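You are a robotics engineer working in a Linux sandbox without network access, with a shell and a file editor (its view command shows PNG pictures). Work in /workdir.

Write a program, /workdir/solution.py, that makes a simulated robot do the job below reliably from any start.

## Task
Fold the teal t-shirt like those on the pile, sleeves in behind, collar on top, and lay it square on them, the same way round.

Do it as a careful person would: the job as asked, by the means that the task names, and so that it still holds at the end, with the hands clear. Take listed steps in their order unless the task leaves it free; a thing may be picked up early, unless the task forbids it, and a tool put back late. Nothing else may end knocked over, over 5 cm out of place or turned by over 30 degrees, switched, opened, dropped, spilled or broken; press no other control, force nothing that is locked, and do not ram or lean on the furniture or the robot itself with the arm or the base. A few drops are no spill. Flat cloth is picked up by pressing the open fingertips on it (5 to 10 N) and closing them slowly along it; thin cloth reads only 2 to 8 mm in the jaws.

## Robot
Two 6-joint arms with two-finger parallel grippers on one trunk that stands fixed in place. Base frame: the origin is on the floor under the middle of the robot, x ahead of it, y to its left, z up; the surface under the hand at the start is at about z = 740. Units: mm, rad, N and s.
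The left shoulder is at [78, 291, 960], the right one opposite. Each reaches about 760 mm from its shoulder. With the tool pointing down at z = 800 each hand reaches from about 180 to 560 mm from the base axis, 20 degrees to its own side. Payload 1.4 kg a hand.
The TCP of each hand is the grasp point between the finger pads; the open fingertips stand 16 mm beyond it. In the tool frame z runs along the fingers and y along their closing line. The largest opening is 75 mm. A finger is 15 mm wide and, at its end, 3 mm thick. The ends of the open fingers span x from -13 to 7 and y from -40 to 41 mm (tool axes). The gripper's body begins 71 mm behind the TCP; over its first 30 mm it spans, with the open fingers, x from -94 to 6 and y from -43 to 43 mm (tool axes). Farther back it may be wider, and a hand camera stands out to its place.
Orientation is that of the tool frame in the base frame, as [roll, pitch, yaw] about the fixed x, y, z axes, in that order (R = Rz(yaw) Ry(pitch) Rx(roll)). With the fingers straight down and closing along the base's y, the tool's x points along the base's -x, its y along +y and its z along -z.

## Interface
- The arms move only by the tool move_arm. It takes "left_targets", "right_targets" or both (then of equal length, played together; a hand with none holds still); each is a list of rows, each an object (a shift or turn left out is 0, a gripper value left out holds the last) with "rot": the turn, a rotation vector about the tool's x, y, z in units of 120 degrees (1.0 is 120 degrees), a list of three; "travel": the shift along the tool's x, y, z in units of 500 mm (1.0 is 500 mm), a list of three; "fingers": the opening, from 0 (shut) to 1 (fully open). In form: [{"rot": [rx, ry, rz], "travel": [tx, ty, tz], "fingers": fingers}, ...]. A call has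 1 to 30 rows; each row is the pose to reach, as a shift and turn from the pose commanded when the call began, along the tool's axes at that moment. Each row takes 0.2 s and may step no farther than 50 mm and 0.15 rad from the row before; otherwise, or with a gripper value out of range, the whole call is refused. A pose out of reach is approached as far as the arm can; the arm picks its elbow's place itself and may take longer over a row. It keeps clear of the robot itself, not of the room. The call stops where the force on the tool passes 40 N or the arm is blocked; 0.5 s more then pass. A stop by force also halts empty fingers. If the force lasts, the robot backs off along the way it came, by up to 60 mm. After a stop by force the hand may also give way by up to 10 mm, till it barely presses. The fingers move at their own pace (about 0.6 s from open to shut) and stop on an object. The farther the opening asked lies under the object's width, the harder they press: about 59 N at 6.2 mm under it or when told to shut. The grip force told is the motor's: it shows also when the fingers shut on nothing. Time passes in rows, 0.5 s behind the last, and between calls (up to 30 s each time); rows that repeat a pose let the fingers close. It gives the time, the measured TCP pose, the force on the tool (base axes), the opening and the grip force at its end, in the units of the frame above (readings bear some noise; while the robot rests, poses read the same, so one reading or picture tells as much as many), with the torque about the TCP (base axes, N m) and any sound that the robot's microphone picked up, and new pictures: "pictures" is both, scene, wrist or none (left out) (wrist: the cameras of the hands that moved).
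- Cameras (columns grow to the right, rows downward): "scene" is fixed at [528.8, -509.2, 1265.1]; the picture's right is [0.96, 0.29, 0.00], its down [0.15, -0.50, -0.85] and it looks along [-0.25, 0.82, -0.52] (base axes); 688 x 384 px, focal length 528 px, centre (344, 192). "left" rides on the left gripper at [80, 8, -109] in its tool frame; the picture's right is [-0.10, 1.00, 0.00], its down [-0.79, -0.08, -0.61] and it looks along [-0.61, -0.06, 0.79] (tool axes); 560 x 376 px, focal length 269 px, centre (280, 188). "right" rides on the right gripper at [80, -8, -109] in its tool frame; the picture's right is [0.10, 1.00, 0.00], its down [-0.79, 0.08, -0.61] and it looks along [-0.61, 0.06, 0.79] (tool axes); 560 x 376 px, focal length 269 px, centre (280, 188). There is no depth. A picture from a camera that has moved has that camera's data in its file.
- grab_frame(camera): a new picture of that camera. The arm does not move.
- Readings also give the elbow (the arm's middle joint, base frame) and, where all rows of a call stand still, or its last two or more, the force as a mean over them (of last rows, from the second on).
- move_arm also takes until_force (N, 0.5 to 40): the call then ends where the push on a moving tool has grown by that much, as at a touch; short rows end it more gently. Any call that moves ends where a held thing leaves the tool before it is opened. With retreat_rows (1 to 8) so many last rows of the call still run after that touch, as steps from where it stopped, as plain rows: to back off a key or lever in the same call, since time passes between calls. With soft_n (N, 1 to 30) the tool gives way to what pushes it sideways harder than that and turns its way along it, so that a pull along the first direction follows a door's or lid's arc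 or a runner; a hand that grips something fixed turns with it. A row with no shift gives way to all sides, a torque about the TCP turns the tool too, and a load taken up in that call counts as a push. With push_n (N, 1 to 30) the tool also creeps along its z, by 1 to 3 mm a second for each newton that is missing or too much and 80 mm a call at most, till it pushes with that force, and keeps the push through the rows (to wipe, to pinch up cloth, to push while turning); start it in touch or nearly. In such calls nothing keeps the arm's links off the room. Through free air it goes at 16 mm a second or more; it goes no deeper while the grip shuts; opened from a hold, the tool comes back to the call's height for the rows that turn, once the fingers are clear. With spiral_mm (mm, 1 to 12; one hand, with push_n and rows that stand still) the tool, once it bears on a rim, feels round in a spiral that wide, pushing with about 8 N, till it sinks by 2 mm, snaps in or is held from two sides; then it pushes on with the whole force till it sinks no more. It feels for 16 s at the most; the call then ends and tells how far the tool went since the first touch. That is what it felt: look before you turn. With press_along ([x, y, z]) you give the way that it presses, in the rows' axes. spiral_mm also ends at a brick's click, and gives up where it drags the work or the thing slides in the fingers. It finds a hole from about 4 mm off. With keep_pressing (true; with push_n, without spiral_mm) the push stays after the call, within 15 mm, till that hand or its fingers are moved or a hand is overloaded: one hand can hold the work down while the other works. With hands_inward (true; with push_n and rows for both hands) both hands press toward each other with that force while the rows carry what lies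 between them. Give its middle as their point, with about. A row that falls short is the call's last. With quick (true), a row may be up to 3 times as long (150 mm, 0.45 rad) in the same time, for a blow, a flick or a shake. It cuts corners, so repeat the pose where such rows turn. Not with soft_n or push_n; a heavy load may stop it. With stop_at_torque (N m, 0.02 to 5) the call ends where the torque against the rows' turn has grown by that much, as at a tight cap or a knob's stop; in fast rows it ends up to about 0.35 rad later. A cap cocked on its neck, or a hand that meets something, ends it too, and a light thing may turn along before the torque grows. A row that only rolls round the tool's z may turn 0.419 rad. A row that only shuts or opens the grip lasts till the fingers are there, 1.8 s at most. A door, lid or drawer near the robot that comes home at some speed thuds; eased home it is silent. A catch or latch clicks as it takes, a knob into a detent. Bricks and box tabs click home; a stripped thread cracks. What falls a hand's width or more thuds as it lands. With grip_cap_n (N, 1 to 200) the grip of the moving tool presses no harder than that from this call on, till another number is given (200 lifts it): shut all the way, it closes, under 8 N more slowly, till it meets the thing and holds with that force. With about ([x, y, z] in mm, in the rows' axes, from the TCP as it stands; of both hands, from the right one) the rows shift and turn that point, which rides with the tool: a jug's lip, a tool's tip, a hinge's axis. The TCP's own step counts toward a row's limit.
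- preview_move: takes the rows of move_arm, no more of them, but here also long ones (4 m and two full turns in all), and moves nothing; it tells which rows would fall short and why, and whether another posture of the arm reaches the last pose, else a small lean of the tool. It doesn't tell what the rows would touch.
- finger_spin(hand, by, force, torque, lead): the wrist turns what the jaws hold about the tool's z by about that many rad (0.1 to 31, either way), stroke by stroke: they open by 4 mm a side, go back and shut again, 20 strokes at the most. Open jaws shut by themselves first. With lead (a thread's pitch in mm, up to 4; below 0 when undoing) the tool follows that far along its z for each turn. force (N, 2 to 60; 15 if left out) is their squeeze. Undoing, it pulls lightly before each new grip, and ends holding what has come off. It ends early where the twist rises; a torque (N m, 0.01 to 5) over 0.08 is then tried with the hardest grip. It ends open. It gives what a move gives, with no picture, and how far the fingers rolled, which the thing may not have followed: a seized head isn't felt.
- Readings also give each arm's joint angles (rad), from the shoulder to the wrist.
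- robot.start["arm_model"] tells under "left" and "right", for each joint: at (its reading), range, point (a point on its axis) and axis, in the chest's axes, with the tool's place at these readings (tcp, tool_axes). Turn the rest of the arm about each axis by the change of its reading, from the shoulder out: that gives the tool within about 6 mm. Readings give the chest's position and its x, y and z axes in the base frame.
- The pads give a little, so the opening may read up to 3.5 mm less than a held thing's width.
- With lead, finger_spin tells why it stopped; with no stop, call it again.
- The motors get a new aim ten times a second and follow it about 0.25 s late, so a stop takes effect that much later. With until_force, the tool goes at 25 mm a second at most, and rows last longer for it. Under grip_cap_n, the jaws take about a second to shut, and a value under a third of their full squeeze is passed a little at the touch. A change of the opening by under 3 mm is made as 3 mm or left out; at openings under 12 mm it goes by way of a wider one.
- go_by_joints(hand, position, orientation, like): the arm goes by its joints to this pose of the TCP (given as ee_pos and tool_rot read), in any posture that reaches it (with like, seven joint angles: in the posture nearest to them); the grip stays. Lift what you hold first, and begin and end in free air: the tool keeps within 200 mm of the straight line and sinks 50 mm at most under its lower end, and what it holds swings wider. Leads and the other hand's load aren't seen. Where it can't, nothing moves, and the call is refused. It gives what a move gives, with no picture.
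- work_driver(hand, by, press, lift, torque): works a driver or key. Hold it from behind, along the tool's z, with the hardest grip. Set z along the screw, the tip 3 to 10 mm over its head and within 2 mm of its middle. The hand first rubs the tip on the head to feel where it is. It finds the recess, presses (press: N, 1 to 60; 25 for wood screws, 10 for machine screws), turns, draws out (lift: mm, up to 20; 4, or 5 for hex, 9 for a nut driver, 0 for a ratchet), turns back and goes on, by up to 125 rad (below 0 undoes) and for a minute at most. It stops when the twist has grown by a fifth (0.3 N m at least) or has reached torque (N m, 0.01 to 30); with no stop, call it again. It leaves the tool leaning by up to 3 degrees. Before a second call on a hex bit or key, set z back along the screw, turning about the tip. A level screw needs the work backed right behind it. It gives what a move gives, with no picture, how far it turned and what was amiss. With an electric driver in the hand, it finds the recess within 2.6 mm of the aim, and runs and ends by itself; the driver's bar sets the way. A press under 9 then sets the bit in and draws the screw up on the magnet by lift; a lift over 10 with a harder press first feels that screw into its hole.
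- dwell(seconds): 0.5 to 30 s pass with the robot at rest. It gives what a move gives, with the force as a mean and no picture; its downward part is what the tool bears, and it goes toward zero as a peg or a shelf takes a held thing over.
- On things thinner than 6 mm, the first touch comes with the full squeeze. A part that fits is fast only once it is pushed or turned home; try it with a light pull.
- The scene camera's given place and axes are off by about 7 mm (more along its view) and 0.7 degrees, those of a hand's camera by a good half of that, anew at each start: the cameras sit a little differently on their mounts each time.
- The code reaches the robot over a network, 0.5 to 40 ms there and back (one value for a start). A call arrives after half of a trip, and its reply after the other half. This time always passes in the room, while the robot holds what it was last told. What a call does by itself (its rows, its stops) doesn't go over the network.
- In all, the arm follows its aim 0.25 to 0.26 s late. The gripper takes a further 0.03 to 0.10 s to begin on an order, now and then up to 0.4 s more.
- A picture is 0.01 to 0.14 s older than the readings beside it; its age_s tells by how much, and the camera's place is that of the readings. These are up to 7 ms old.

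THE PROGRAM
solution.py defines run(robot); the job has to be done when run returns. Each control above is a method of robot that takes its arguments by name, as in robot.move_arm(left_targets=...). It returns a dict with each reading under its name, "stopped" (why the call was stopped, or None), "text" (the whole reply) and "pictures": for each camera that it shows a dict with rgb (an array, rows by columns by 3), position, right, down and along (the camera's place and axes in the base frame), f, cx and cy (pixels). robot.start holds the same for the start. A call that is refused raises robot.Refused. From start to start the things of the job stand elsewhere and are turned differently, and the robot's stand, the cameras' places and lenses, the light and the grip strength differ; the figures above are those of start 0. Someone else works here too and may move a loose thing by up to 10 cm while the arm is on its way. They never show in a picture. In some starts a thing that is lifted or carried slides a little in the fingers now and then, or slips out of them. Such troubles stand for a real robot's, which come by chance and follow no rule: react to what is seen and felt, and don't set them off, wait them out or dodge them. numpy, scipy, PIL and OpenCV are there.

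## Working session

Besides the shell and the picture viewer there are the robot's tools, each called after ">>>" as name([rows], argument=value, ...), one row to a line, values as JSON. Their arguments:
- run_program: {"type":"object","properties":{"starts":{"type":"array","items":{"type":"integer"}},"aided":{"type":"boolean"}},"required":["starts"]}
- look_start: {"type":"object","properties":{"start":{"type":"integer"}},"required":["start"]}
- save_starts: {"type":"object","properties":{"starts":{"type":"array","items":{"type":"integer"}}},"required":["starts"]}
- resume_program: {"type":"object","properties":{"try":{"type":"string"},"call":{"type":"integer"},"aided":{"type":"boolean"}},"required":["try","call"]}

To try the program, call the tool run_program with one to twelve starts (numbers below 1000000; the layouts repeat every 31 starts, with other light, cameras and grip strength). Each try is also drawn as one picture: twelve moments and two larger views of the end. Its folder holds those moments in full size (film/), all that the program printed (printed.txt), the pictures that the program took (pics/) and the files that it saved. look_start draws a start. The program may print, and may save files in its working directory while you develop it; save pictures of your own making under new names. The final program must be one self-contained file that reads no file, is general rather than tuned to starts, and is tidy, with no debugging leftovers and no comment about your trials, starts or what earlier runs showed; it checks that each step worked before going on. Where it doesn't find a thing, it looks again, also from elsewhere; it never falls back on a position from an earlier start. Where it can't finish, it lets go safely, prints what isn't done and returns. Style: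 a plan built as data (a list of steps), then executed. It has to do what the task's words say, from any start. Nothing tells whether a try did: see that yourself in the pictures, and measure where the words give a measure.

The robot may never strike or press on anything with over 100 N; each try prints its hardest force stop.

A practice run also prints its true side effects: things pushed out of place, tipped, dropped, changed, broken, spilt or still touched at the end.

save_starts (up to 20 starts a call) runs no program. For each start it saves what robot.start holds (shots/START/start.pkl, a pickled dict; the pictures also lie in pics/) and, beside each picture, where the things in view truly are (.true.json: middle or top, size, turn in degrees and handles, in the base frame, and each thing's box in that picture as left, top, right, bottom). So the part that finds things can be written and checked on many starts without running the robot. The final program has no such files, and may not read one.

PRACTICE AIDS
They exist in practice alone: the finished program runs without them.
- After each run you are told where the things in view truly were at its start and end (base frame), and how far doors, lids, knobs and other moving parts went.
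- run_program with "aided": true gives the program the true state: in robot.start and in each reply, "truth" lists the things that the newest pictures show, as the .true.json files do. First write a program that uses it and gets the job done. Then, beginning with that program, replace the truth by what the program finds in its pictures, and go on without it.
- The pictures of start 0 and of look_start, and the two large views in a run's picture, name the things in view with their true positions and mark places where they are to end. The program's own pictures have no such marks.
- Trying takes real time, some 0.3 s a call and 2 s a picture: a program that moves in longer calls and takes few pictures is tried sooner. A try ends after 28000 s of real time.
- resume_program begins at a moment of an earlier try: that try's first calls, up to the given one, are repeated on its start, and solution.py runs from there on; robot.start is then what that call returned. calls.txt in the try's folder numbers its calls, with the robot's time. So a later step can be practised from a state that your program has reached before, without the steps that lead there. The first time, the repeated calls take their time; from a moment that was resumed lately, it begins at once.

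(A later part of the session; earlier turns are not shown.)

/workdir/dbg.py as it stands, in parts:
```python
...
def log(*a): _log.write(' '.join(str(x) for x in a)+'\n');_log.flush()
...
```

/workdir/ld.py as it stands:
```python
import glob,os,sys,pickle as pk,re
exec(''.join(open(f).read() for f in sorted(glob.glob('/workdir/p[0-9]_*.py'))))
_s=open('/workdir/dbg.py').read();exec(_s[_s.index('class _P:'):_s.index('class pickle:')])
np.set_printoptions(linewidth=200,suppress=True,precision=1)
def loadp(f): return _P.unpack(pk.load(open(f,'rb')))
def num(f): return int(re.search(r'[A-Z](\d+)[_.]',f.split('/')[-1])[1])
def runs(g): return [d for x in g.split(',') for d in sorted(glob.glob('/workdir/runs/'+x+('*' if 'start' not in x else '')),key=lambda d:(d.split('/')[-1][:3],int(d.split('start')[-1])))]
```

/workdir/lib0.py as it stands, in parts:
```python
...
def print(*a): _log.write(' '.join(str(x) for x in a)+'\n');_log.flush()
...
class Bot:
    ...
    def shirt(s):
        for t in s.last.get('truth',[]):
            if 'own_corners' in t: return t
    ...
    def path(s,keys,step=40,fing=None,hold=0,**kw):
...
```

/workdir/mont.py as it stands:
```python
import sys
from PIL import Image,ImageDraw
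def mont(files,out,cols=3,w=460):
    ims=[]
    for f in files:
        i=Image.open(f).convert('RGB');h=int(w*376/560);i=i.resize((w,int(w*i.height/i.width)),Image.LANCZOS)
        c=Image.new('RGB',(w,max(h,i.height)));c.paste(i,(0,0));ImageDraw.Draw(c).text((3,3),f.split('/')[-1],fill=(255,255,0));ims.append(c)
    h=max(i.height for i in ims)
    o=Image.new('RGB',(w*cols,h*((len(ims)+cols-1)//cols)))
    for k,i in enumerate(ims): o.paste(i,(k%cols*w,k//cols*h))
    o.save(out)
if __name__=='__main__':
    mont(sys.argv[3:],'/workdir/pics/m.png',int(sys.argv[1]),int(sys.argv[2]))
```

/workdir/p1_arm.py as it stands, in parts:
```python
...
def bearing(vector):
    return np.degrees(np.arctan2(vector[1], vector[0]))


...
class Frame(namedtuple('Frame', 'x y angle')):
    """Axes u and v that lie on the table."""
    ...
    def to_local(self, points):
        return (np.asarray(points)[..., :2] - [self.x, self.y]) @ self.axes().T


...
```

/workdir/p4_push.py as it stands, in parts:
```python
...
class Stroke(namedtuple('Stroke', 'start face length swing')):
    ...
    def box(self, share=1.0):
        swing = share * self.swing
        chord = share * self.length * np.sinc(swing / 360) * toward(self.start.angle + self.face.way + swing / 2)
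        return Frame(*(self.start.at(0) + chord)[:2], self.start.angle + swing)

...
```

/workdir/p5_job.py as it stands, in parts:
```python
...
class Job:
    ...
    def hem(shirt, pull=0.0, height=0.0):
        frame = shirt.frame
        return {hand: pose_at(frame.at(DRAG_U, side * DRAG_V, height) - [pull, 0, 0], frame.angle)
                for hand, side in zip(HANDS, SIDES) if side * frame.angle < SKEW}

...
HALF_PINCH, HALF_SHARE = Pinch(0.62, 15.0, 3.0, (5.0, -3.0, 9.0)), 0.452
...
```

View /workdir/pics/m1.png

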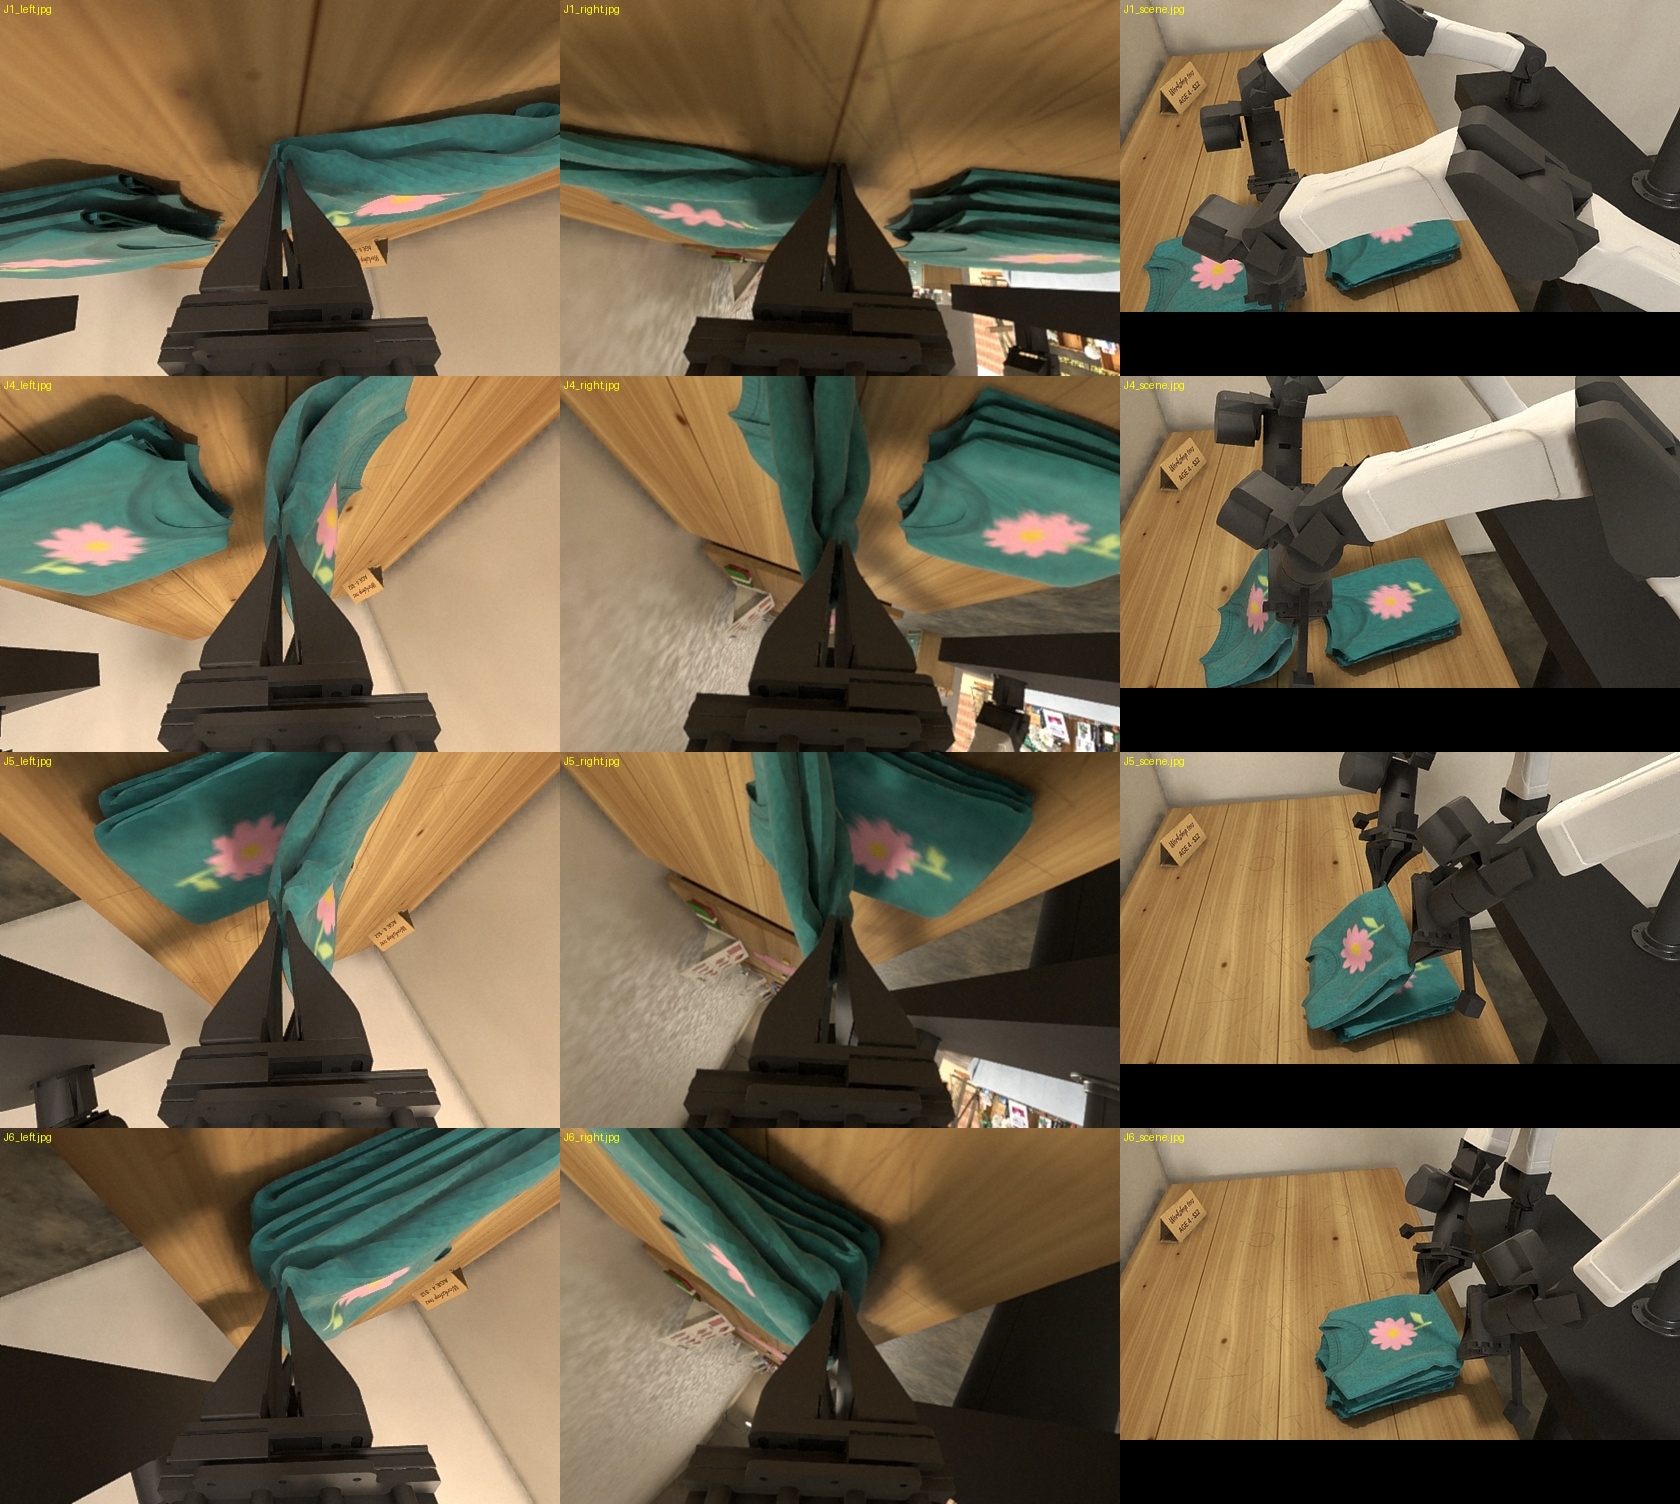

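View /workdir/pics/m.png

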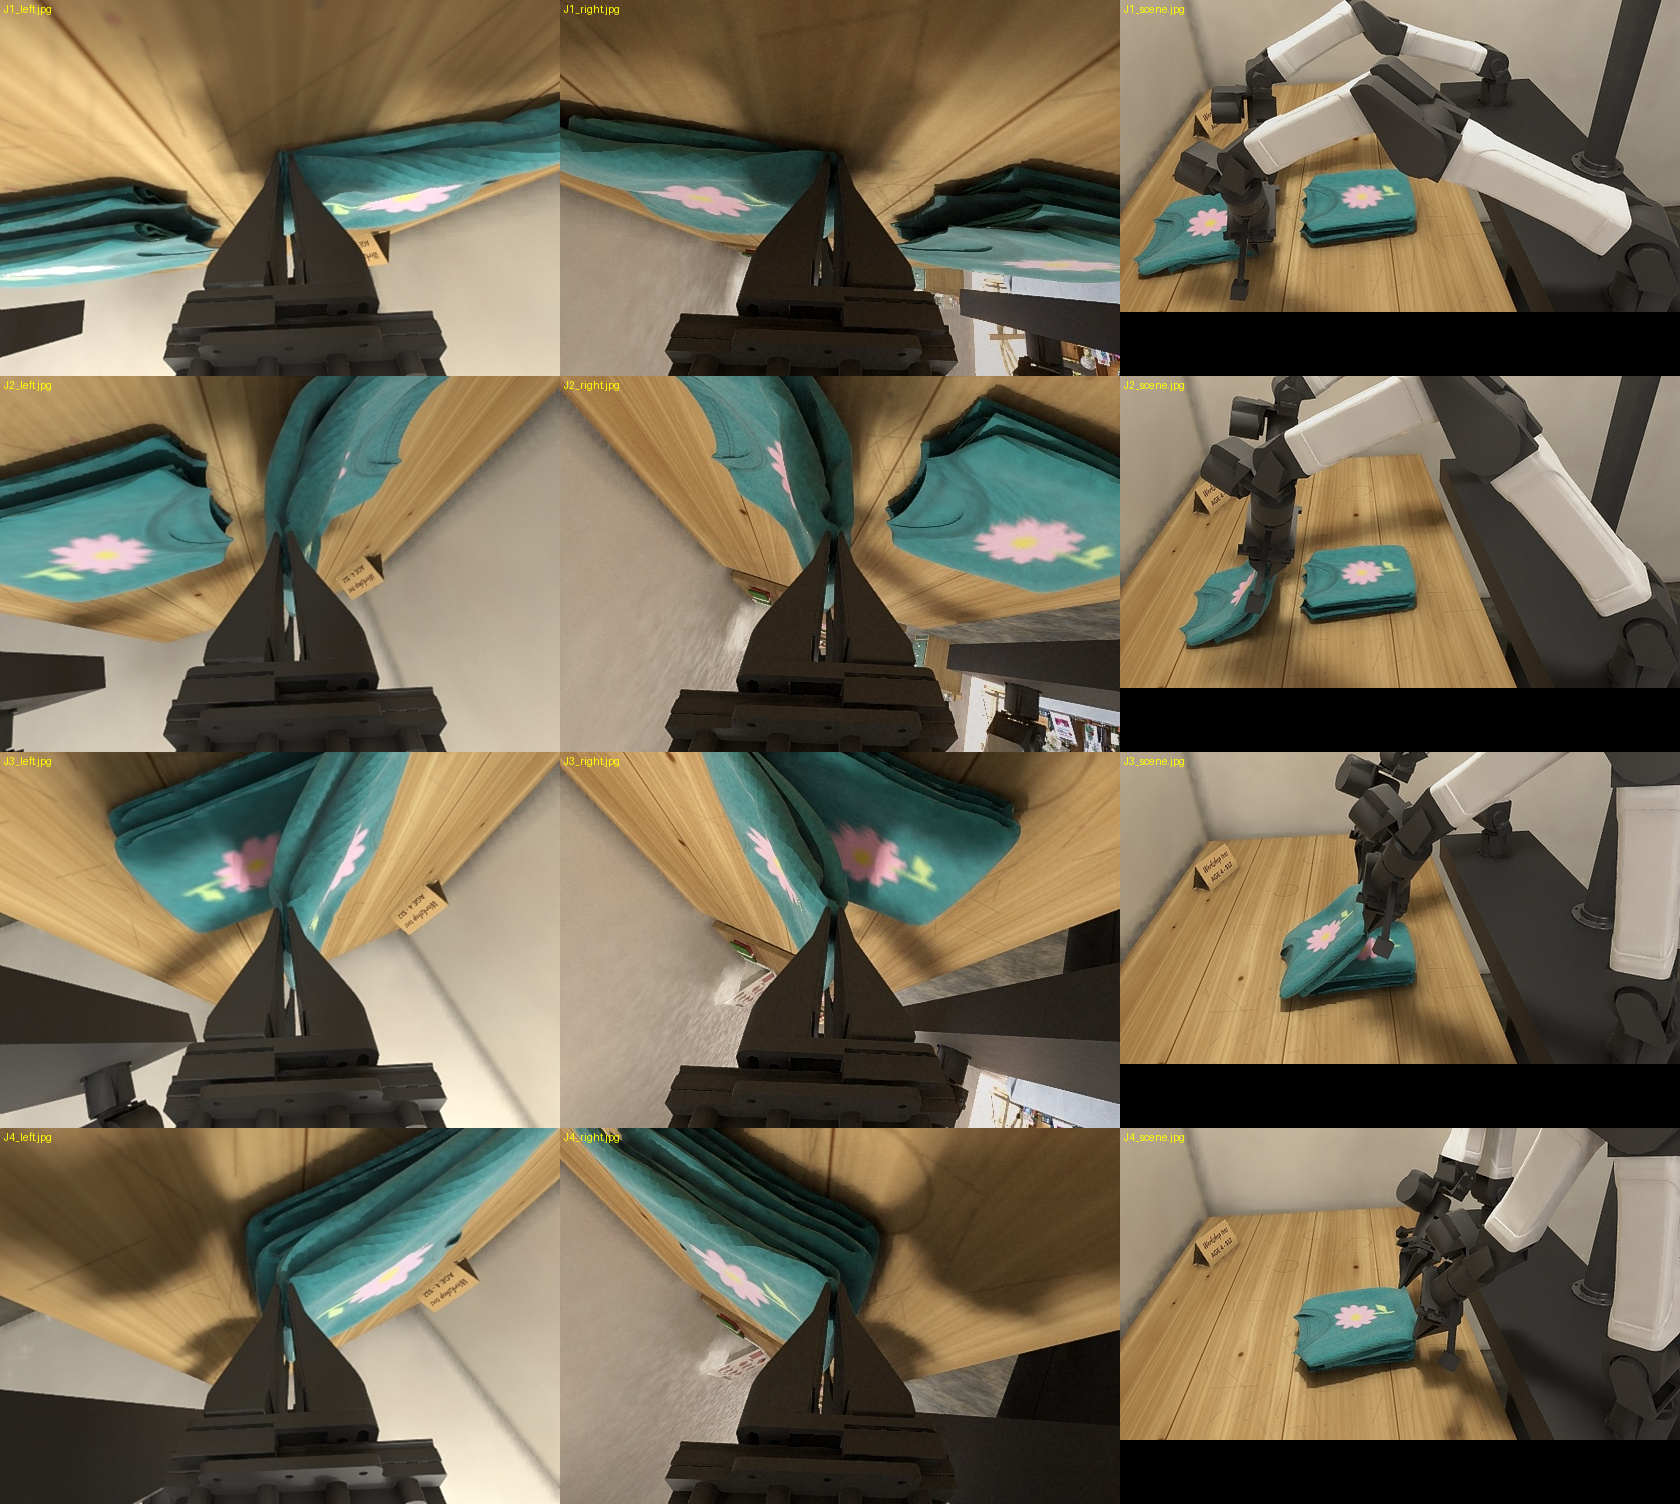

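```bash
cd /workdir && cat > z2.py <<'EOF'
from ld import *
for d in runs(sys.argv[1]):
    lg=open(d+'/log.txt').read()
    if 'END F' not in lg or not os.path.exists(d+'/stateE.pkl'): continue
    job=loadp(d+'/stateE.pkl')[-1];b,L,W=job.shirt.box();b2=loadp(d+'/stateF.pkl')[-1].shirt.box()[0]
    ls=lg.split('STEP F')[1].split('END F')[0].split('\n')
    P={};G={};n=0;down={}
    for l in ls:
        m=re.findall(r'\| ([lr]) (\S+) lag (\S+) F\S+ g([\d.]+)',l)
        if m and all(float(x[3])<12 for x in m) and float(m[0][1].split(',')[2])>800: break
        for h,p,lag,g in m:
            if float(g)<12: down[h]=P[h];n+=1
            P[h]=np.array(p.split(','),float);G[h]=float(g)
    else: continue
    t=re.findall(r'truth own (.*) ext (.*) neck (\S+) top (\S+) ',lg.split('END F')[0])
    def sh(t,fr):
        ext=fr.to_local(np.array(eval(t[1])));return ext[np.argsort(np.arctan2(ext[:,1],ext[:,0]))],fr.to_local(np.array(eval(t[2]))),fr.to_local(np.array(eval(t[0])))
    e0,n0,o0=sh(t[-2],b);e1,n1,o1=sh(t[-1],b)
    u0=L*(HALF_SHARE-.5);gl,gr=b.to_local(P['l'])-[u0,0],b.to_local(P['r'])-[u0,0];dl,dr=b.to_local(down['l'])-[u0,0],b.to_local(down['r'])-[u0,0]
    ang=lambda e:np.degrees(np.arctan2(e[0,0]-e[3,0],e[3,1]-e[0,1]))
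    cen=lambda e,i,j:(e[i]+e[j])/2
    m1=cen(e1,0,3);ax=Frame(*m1,bearing(cen(e1,1,2)-m1));hem=ax.to_local(o1[:2])
    first=re.findall(r'STEP D.*?\| l (\S+)',lg,re.S)[0]
    print(d[-11:],'W%3.0f'%W,'L' if float(first.split(',')[0])>400 else 'R','n%d'%n,'down l %3.0f r %3.0f'%(dl[0],dr[0]),'grip l %3.0f,%3.0f r %3.0f,%3.0f'%(gl[0],W/2-gl[1],gr[0],W/2+gr[1]),'gap',G['l'],G['r'],'| du %3.0f'%(gl[0]-gr[0]),
     '| strip hem ang %4.1f ax %4.1f'%(ang(e0),bearing(cen(e0,1,2)-cen(e0,0,3))),'| edge ang %4.1f axis %4.1f skew %4.1f'%(ang(e1),ax.angle,ang(e1)-ax.angle),'hem v %3.0f u %3.0f,%3.0f'%(hem[:,1].mean(),*hem[:,0]),'wid near %3.0f far %3.0f (was %3.0f)'%(e1[3,1]-e1[0,1],e1[2,1]-e1[1,1],e0[2,1]-e0[1,1]),'neck %3.0f,%3.0f'%tuple(ax.to_local(n1)))
EOF
python3 z2.py '058,060'; python3 tv.py '060*' G 1.3
```

```text
/058_start3 W175 R n2 down l   4 r   5 grip l   8, 29 r  12, 28 gap 4.6 5.3 | du  -5 | strip hem ang  1.3 ax  0.2 | edge ang -2.6 axis -5.3 skew  2.7 hem v -31 u 133,159 wid near 171 far 202 (was 183) neck 219,  5
/058_start9 W173 L n3 down l   7 r   9 grip l  10, 28 r  14, 28 gap 5.9 3.6 | du  -4 | strip hem ang  1.6 ax -0.4 | edge ang  0.3 axis  1.5 skew -1.2 hem v  -0 u 184,169 wid near 175 far 207 (was 180) neck 213, -3
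058_start11 W171 R n2 down l   8 r   8 grip l   9, 28 r  12, 29 gap 3.2 4.5 | du  -3 | strip hem ang -0.8 ax -0.2 | edge ang -0.8 axis  2.1 skew -2.9 hem v -12 u 177,170 wid near 169 far 179 (was 170) neck 223, -1
058_start13 W161 R n2 down l   4 r   3 grip l  10, 29 r   8, 24 gap 4.6 7.0 | du   2 | strip hem ang  1.8 ax -1.9 | edge ang  0.8 axis  0.7 skew  0.1 hem v   1 u 148,174 wid near 164 far 166 (was 140) neck 225,  8
058_start17 W173 L n2 down l   4 r   4 grip l   5, 27 r   9, 28 gap 4.0 3.4 | du  -4 | strip hem ang  3.0 ax  0.4 | edge ang  1.0 axis  1.8 skew -0.9 hem v  -2 u 161,160 wid near 166 far 189 (was 178) neck 218, -5
058_start18 W171 R n2 down l   4 r   6 grip l  10, 27 r  14, 27 gap 4.2 4.2 | du  -4 | strip hem ang -0.2 ax -0.7 | edge ang -0.9 axis -2.2 skew  1.3 hem v   7 u 184,162 wid near 164 far 188 (was 178) neck 220,  5
058_start19 W167 L n2 down l   4 r   4 grip l   7, 24 r  11, 29 gap 4.3 3.1 | du  -4 | strip hem ang  3.1 ax -0.2 | edge ang -0.7 axis  5.8 skew -6.5 hem v   8 u 154,147 wid near 166 far 185 (was 176) neck 218,  3
058_start22 W171 R n2 down l   6 r   6 grip l  11, 29 r  10, 26 gap 5.6 3.6 | du   0 | strip hem ang  1.5 ax  0.3 | edge ang -0.4 axis -0.2 skew -0.3 hem v   1 u 143,134 wid near 166 far 187 (was 172) neck 223,  3
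058_start26 W167 R n2 down l   6 r   4 grip l  12, 29 r  10, 27 gap 6.6 3.7 | du   1 | strip hem ang -0.5 ax -0.4 | edge ang  3.0 axis -2.2 skew  5.2 hem v  37 u 164,162 wid near 165 far 175 (was 176) neck 222,  2
058_start28 W166 L n2 down l   3 r   7 grip l   3, 24 r  11, 30 gap 8.4 4.0 | du  -9 | strip hem ang  0.7 ax  0.8 | edge ang  0.7 axis  0.1 skew  0.6 hem v  -3 u 182,167 wid near 170 far 187 (was 164) neck 210,  3
058_start29 W167 R n2 down l   6 r   6 grip l  13, 30 r   9, 26 gap 3.8 3.4 | du   4 | strip hem ang  1.2 ax -0.1 | edge ang -1.6 axis -1.7 skew  0.0 hem v  -1 u 163,161 wid near 153 far 196 (was 174) neck 222,  7
058_start30 W170 L n2 down l   3 r   3 grip l   7, 27 r  11, 29 gap 3.8 3.8 | du  -4 | strip hem ang  3.2 ax -0.4 | edge ang  0.2 axis  1.4 skew -1.2 hem v  -7 u 146,164 wid near 162 far 191 (was 179) neck 218, -5
060_start34 W175 R n2 down l   5 r   7 grip l  11, 29 r  10, 26 gap 4.2 3.3 | du   0 | strip hem ang  1.0 ax -0.4 | edge ang  2.1 axis  1.3 skew  0.8 hem v   2 u 179,170 wid near 170 far 195 (was 181) neck 222,  2
060_start38 W159 L n2 down l   5 r   9 grip l  13, 26 r  13, 29 gap 3.5 7.5 | du  -1 | strip hem ang  5.6 ax  0.3 | edge ang -1.0 axis  0.9 skew -1.9 hem v -24 u 180,155 wid near 163 far 189 (was 177) neck 222, -5
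060_start40 W164 L n2 down l   1 r   5 grip l   9, 26 r  11, 29 gap 3.5 3.9 | du  -2 | strip hem ang  2.9 ax -0.2 | edge ang  1.9 axis  0.8 skew  1.1 hem v   9 u 172,143 wid near 161 far 187 (was 165) neck 219, -3
060_start44 W171 R n2 down l   3 r   7 grip l  10, 31 r  13, 27 gap 3.5 4.0 | du  -3 | strip hem ang -0.3 ax -0.2 | edge ang  3.2 axis  2.1 skew  1.1 hem v  -3 u 177,169 wid near 174 far 196 (was 190) neck 220,  0
060_start45 W174 R n2 down l   4 r   6 grip l   8, 29 r  10, 26 gap 4.0 4.0 | du  -2 | strip hem ang -1.9 ax -0.3 | edge ang  2.0 axis -0.5 skew  2.6 hem v  10 u 139,153 wid near 165 far 184 (was 182) neck 217,  5
060_start47 W165 L n2 down l   8 r   4 grip l   6, 26 r  12, 28 gap 4.6 5.0 | du  -6 | strip hem ang  3.7 ax -0.7 | edge ang  1.4 axis  0.3 skew  1.1 hem v -20 u 157,165 wid near 152 far 185 (was 176) neck 222,  3
060_start48 W170 L n2 down l   2 r   6 grip l   6, 25 r   9, 28 gap 3.6 3.4 | du  -2 | strip hem ang  2.0 ax -0.8 | edge ang -0.1 axis  0.2 skew -0.4 hem v -22 u 140,175 wid near 158 far 188 (was 179) neck 220, -4
060_start50 W168 L n2 down l   4 r   5 grip l   4, 27 r  12, 28 gap 3.9 3.9 | du  -8 | strip hem ang  2.0 ax  0.3 | edge ang -0.7 axis  0.8 skew -1.5 hem v -16 u 162,178 wid near 162 far 188 (was 171) neck 224, -5
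060_start53 W172 R n2 down l   7 r   4 grip l  14, 31 r  12, 27 gap 4.2 4.6 | du   2 | strip hem ang  0.1 ax  0.1 | edge ang  0.8 axis -0.5 skew  1.2 hem v  -8 u 159,171 wid near 170 far 190 (was 183) neck 223,  7
060_start55 W169 L n2 down l   7 r   5 grip l  10, 27 r  10, 27 gap 6.4 5.8 | du  -0 | strip hem ang  0.7 ax  0.5 | edge ang -2.8 axis -0.5 skew -2.3 hem v  -9 u 152,145 wid near 162 far 170 (was 170) neck 217, -4
060_start57 W171 R n2 down l   6 r   4 grip l  14, 30 r  10, 26 gap 6.1 3.2 | du   4 | strip hem ang -0.6 ax -0.1 | edge ang  3.2 axis  0.4 skew  2.8 hem v  -6 u 165,160 wid near 165 far 202 (was 186) neck 215,  6
060_start59 W167 L n2 down l   1 r   4 grip l   4, 25 r  11, 28 gap 3.7 3.5 | du  -7 | strip hem ang  1.7 ax -0.8 | edge ang  1.4 axis -0.6 skew  2.0 hem v   3 u 160,179 wid near 153 far 199 (was 178) neck 217, -0
```

View /workdir/pics/m.png

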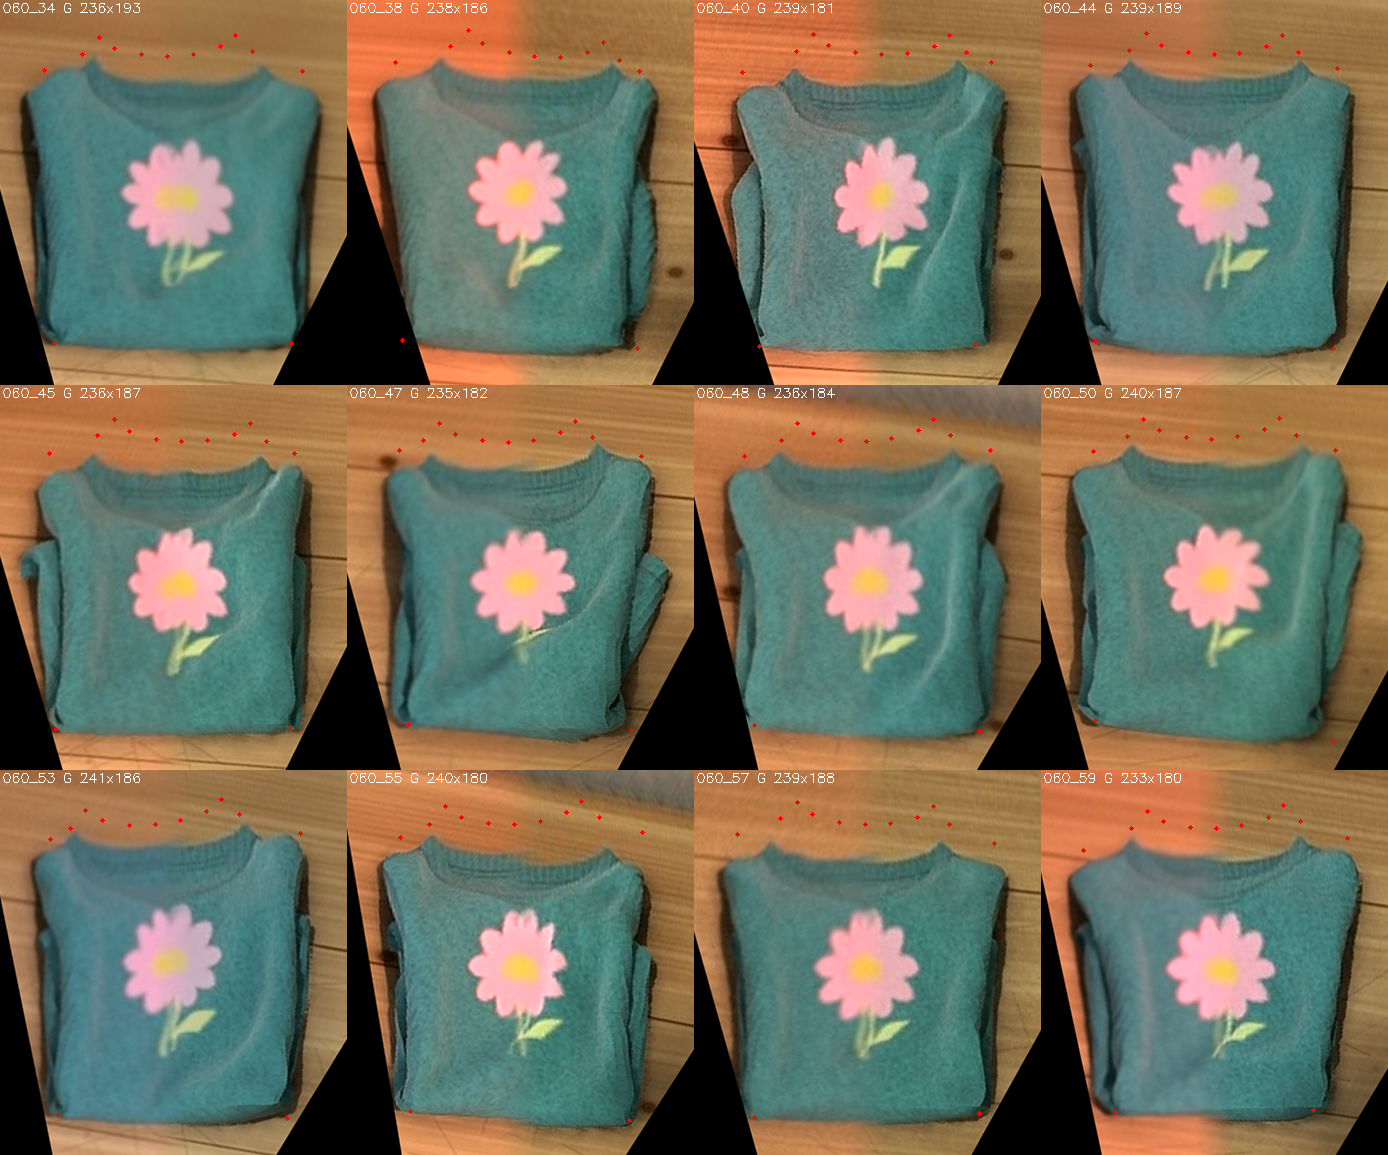

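```bash
cd /workdir && ls runs/060_start47/pics | head -8; ls runs/060_start47 | grep -v "jpg\|pkl"; L=""; for n in 47 50 38 44; do d=runs/060_start$n; L="$L $d/F1_scene.jpg $d/F2_scene.jpg $d/F3_scene.jpg $d/F4_scene.jpg"; done; python3 mont.py 4 430 $L;  sed -n '/STEP F/,/END F/p' runs/060_start47/log.txt | cut -c1-230
```

```text
000_left.json
000_left.png
000_right.json
000_right.png
000_scene.json
000_scene.png
001_left.json
001_left.png
calls.txt
film
film.png
log.txt
pics
printed.txt
solution.py
STEP F fold the lower half behind
   c36 t86   | l 424,78,841,-90,35,-0 lag -3,2,1,-0,0,-0 F-5,2,1 g46.9 | r 425,-55,841,90,35,0 lag -2,-0,1,0,0,0 F-1,-1,1 g46.9
   c37 t87 [F0]  | l 430,75,790,-90,36,0 lag 3,-0,6,-0,1,0 F1,0,2 g46.9 | r 429,-52,790,90,35,-1 lag 2,3,6,0,0,-1 F2,2,2 g46.9
  undisturbed True
   c38 t89   | l 428,74,761,-90,35,0 lag 4,-1,5,-0,1,1 F0,-0,2 g46.9 | r 424,-56,760,90,35,1 lag -1,2,4,0,0,0 F-1,-1,2 g46.9
   c39 t91   | l 435,70,745,-90,36,1 lag 13,-7,26,0,2,2 F-2,3,12 g46.2 | r 431,-49,747,90,37,-0 lag 3,8,26,0,3,-0 F-4,-3,12 g46.9
   c40 t96 [F1]  | l 433,66,745,-90,37,1 lag 11,-11,26,0,3,1 F-1,2,11 g4.6 | r 439,-44,746,90,38,-2 lag 12,13,26,0,4,-2 F-1,-1,9 g5.0
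   c41 t99 [F2]  | l 556,77,899,-89,37,3 lag -1,-3,4,0,0,0 F-6,1,-1 g4.6 | r 562,-57,899,89,37,-3 lag -1,3,4,-0,-0,-0 F0,1,-0 g5.0
   c42 t101 [F3]  | l 358,77,876,-91,35,14 lag 1,-3,-0,-1,1,-0 F6,-2,0 g4.3 | r 363,-58,878,90,35,-14 lag -0,3,0,1,1,1 F5,2,0 g5.0
   c43 t104 [F4]  | l 286,77,754,-88,32,22 lag 3,-3,5,0,2,1 F-1,2,4 g4.3 | r 292,-55,757,88,34,-24 lag 4,6,7,-0,2,-1 F-1,-1,2 g5.0
   c44 t109   | l 284,79,751,-88,31,21 lag 2,-1,2,-0,0,0 F-1,1,1 g22.4 | r 289,-58,754,88,33,-23 lag 2,3,4,-0,1,-0 F-0,1,1 g22.8
   c45 t110   | l 270,96,769,-88,28,16 lag -2,1,-4,-1,-1,-0 F0,-2,-3 g22.4 | r 275,-79,770,87,30,-18 lag -2,-2,-4,0,-1,0 F1,2,-4 g22.8
   c46 t111   | l 270,96,860,-88,31,20 lag -2,1,-3,0,-0,-1 F1,-0,-3 g22.4 | r 276,-78,859,88,31,-22 lag -2,-1,-5,-0,-0,1 F0,-1,-4 g22.8
   c47 t113 [F5]  | l 304,158,1029,-60,19,0 lag 0,-0,-0,-0,-0,0 F-4,2,-3 g74.6 | r 304,-154,1027,60,19,-0 lag -0,0,-2,0,-0,-0 F-3,-2,-2 g74.9
  locate 3 [ 72.    7.    0.  203.5  82.2  93.4 202.2  83.1  97.4] m0.76 box [396.4   5.8  -0.4 243.2 178.1]
  truth own [[433, 24, 741], [441, -60, 744], [437, 56, 765], [433, -55, 751]] ext [[274, 77], [278, -75], [493, -90], [489, 95]] neck 498,6,742 top 780.0 | piles 392,-545,-6 402,-548,-8
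  END F call 47 real 594
```

View /workdir/pics/m.png

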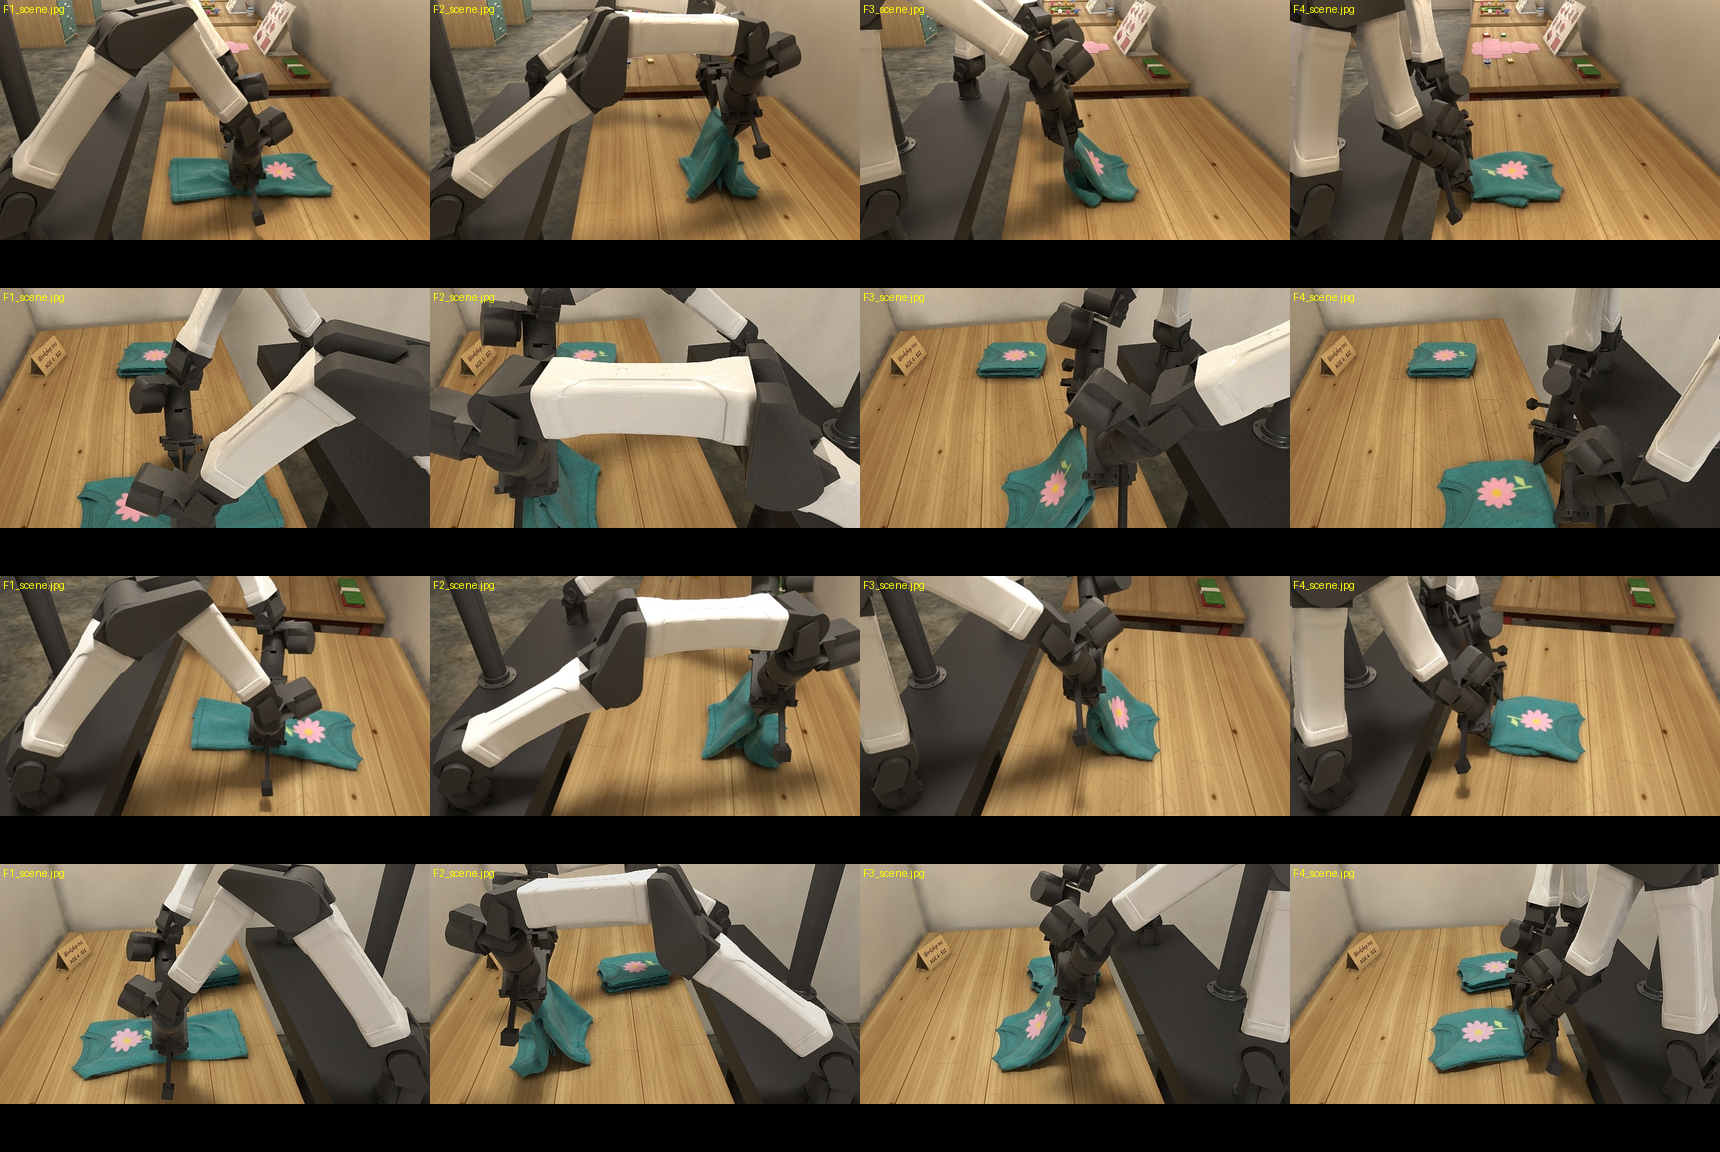

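```bash
cd /workdir && L=""; for n in 47 50 44; do d=runs/060_start$n; L="$L $d/J0_left.jpg $d/J0_right.jpg $d/J1_right.jpg"; done; python3 mont.py 3 520 $L
```

```text
(no output)
```

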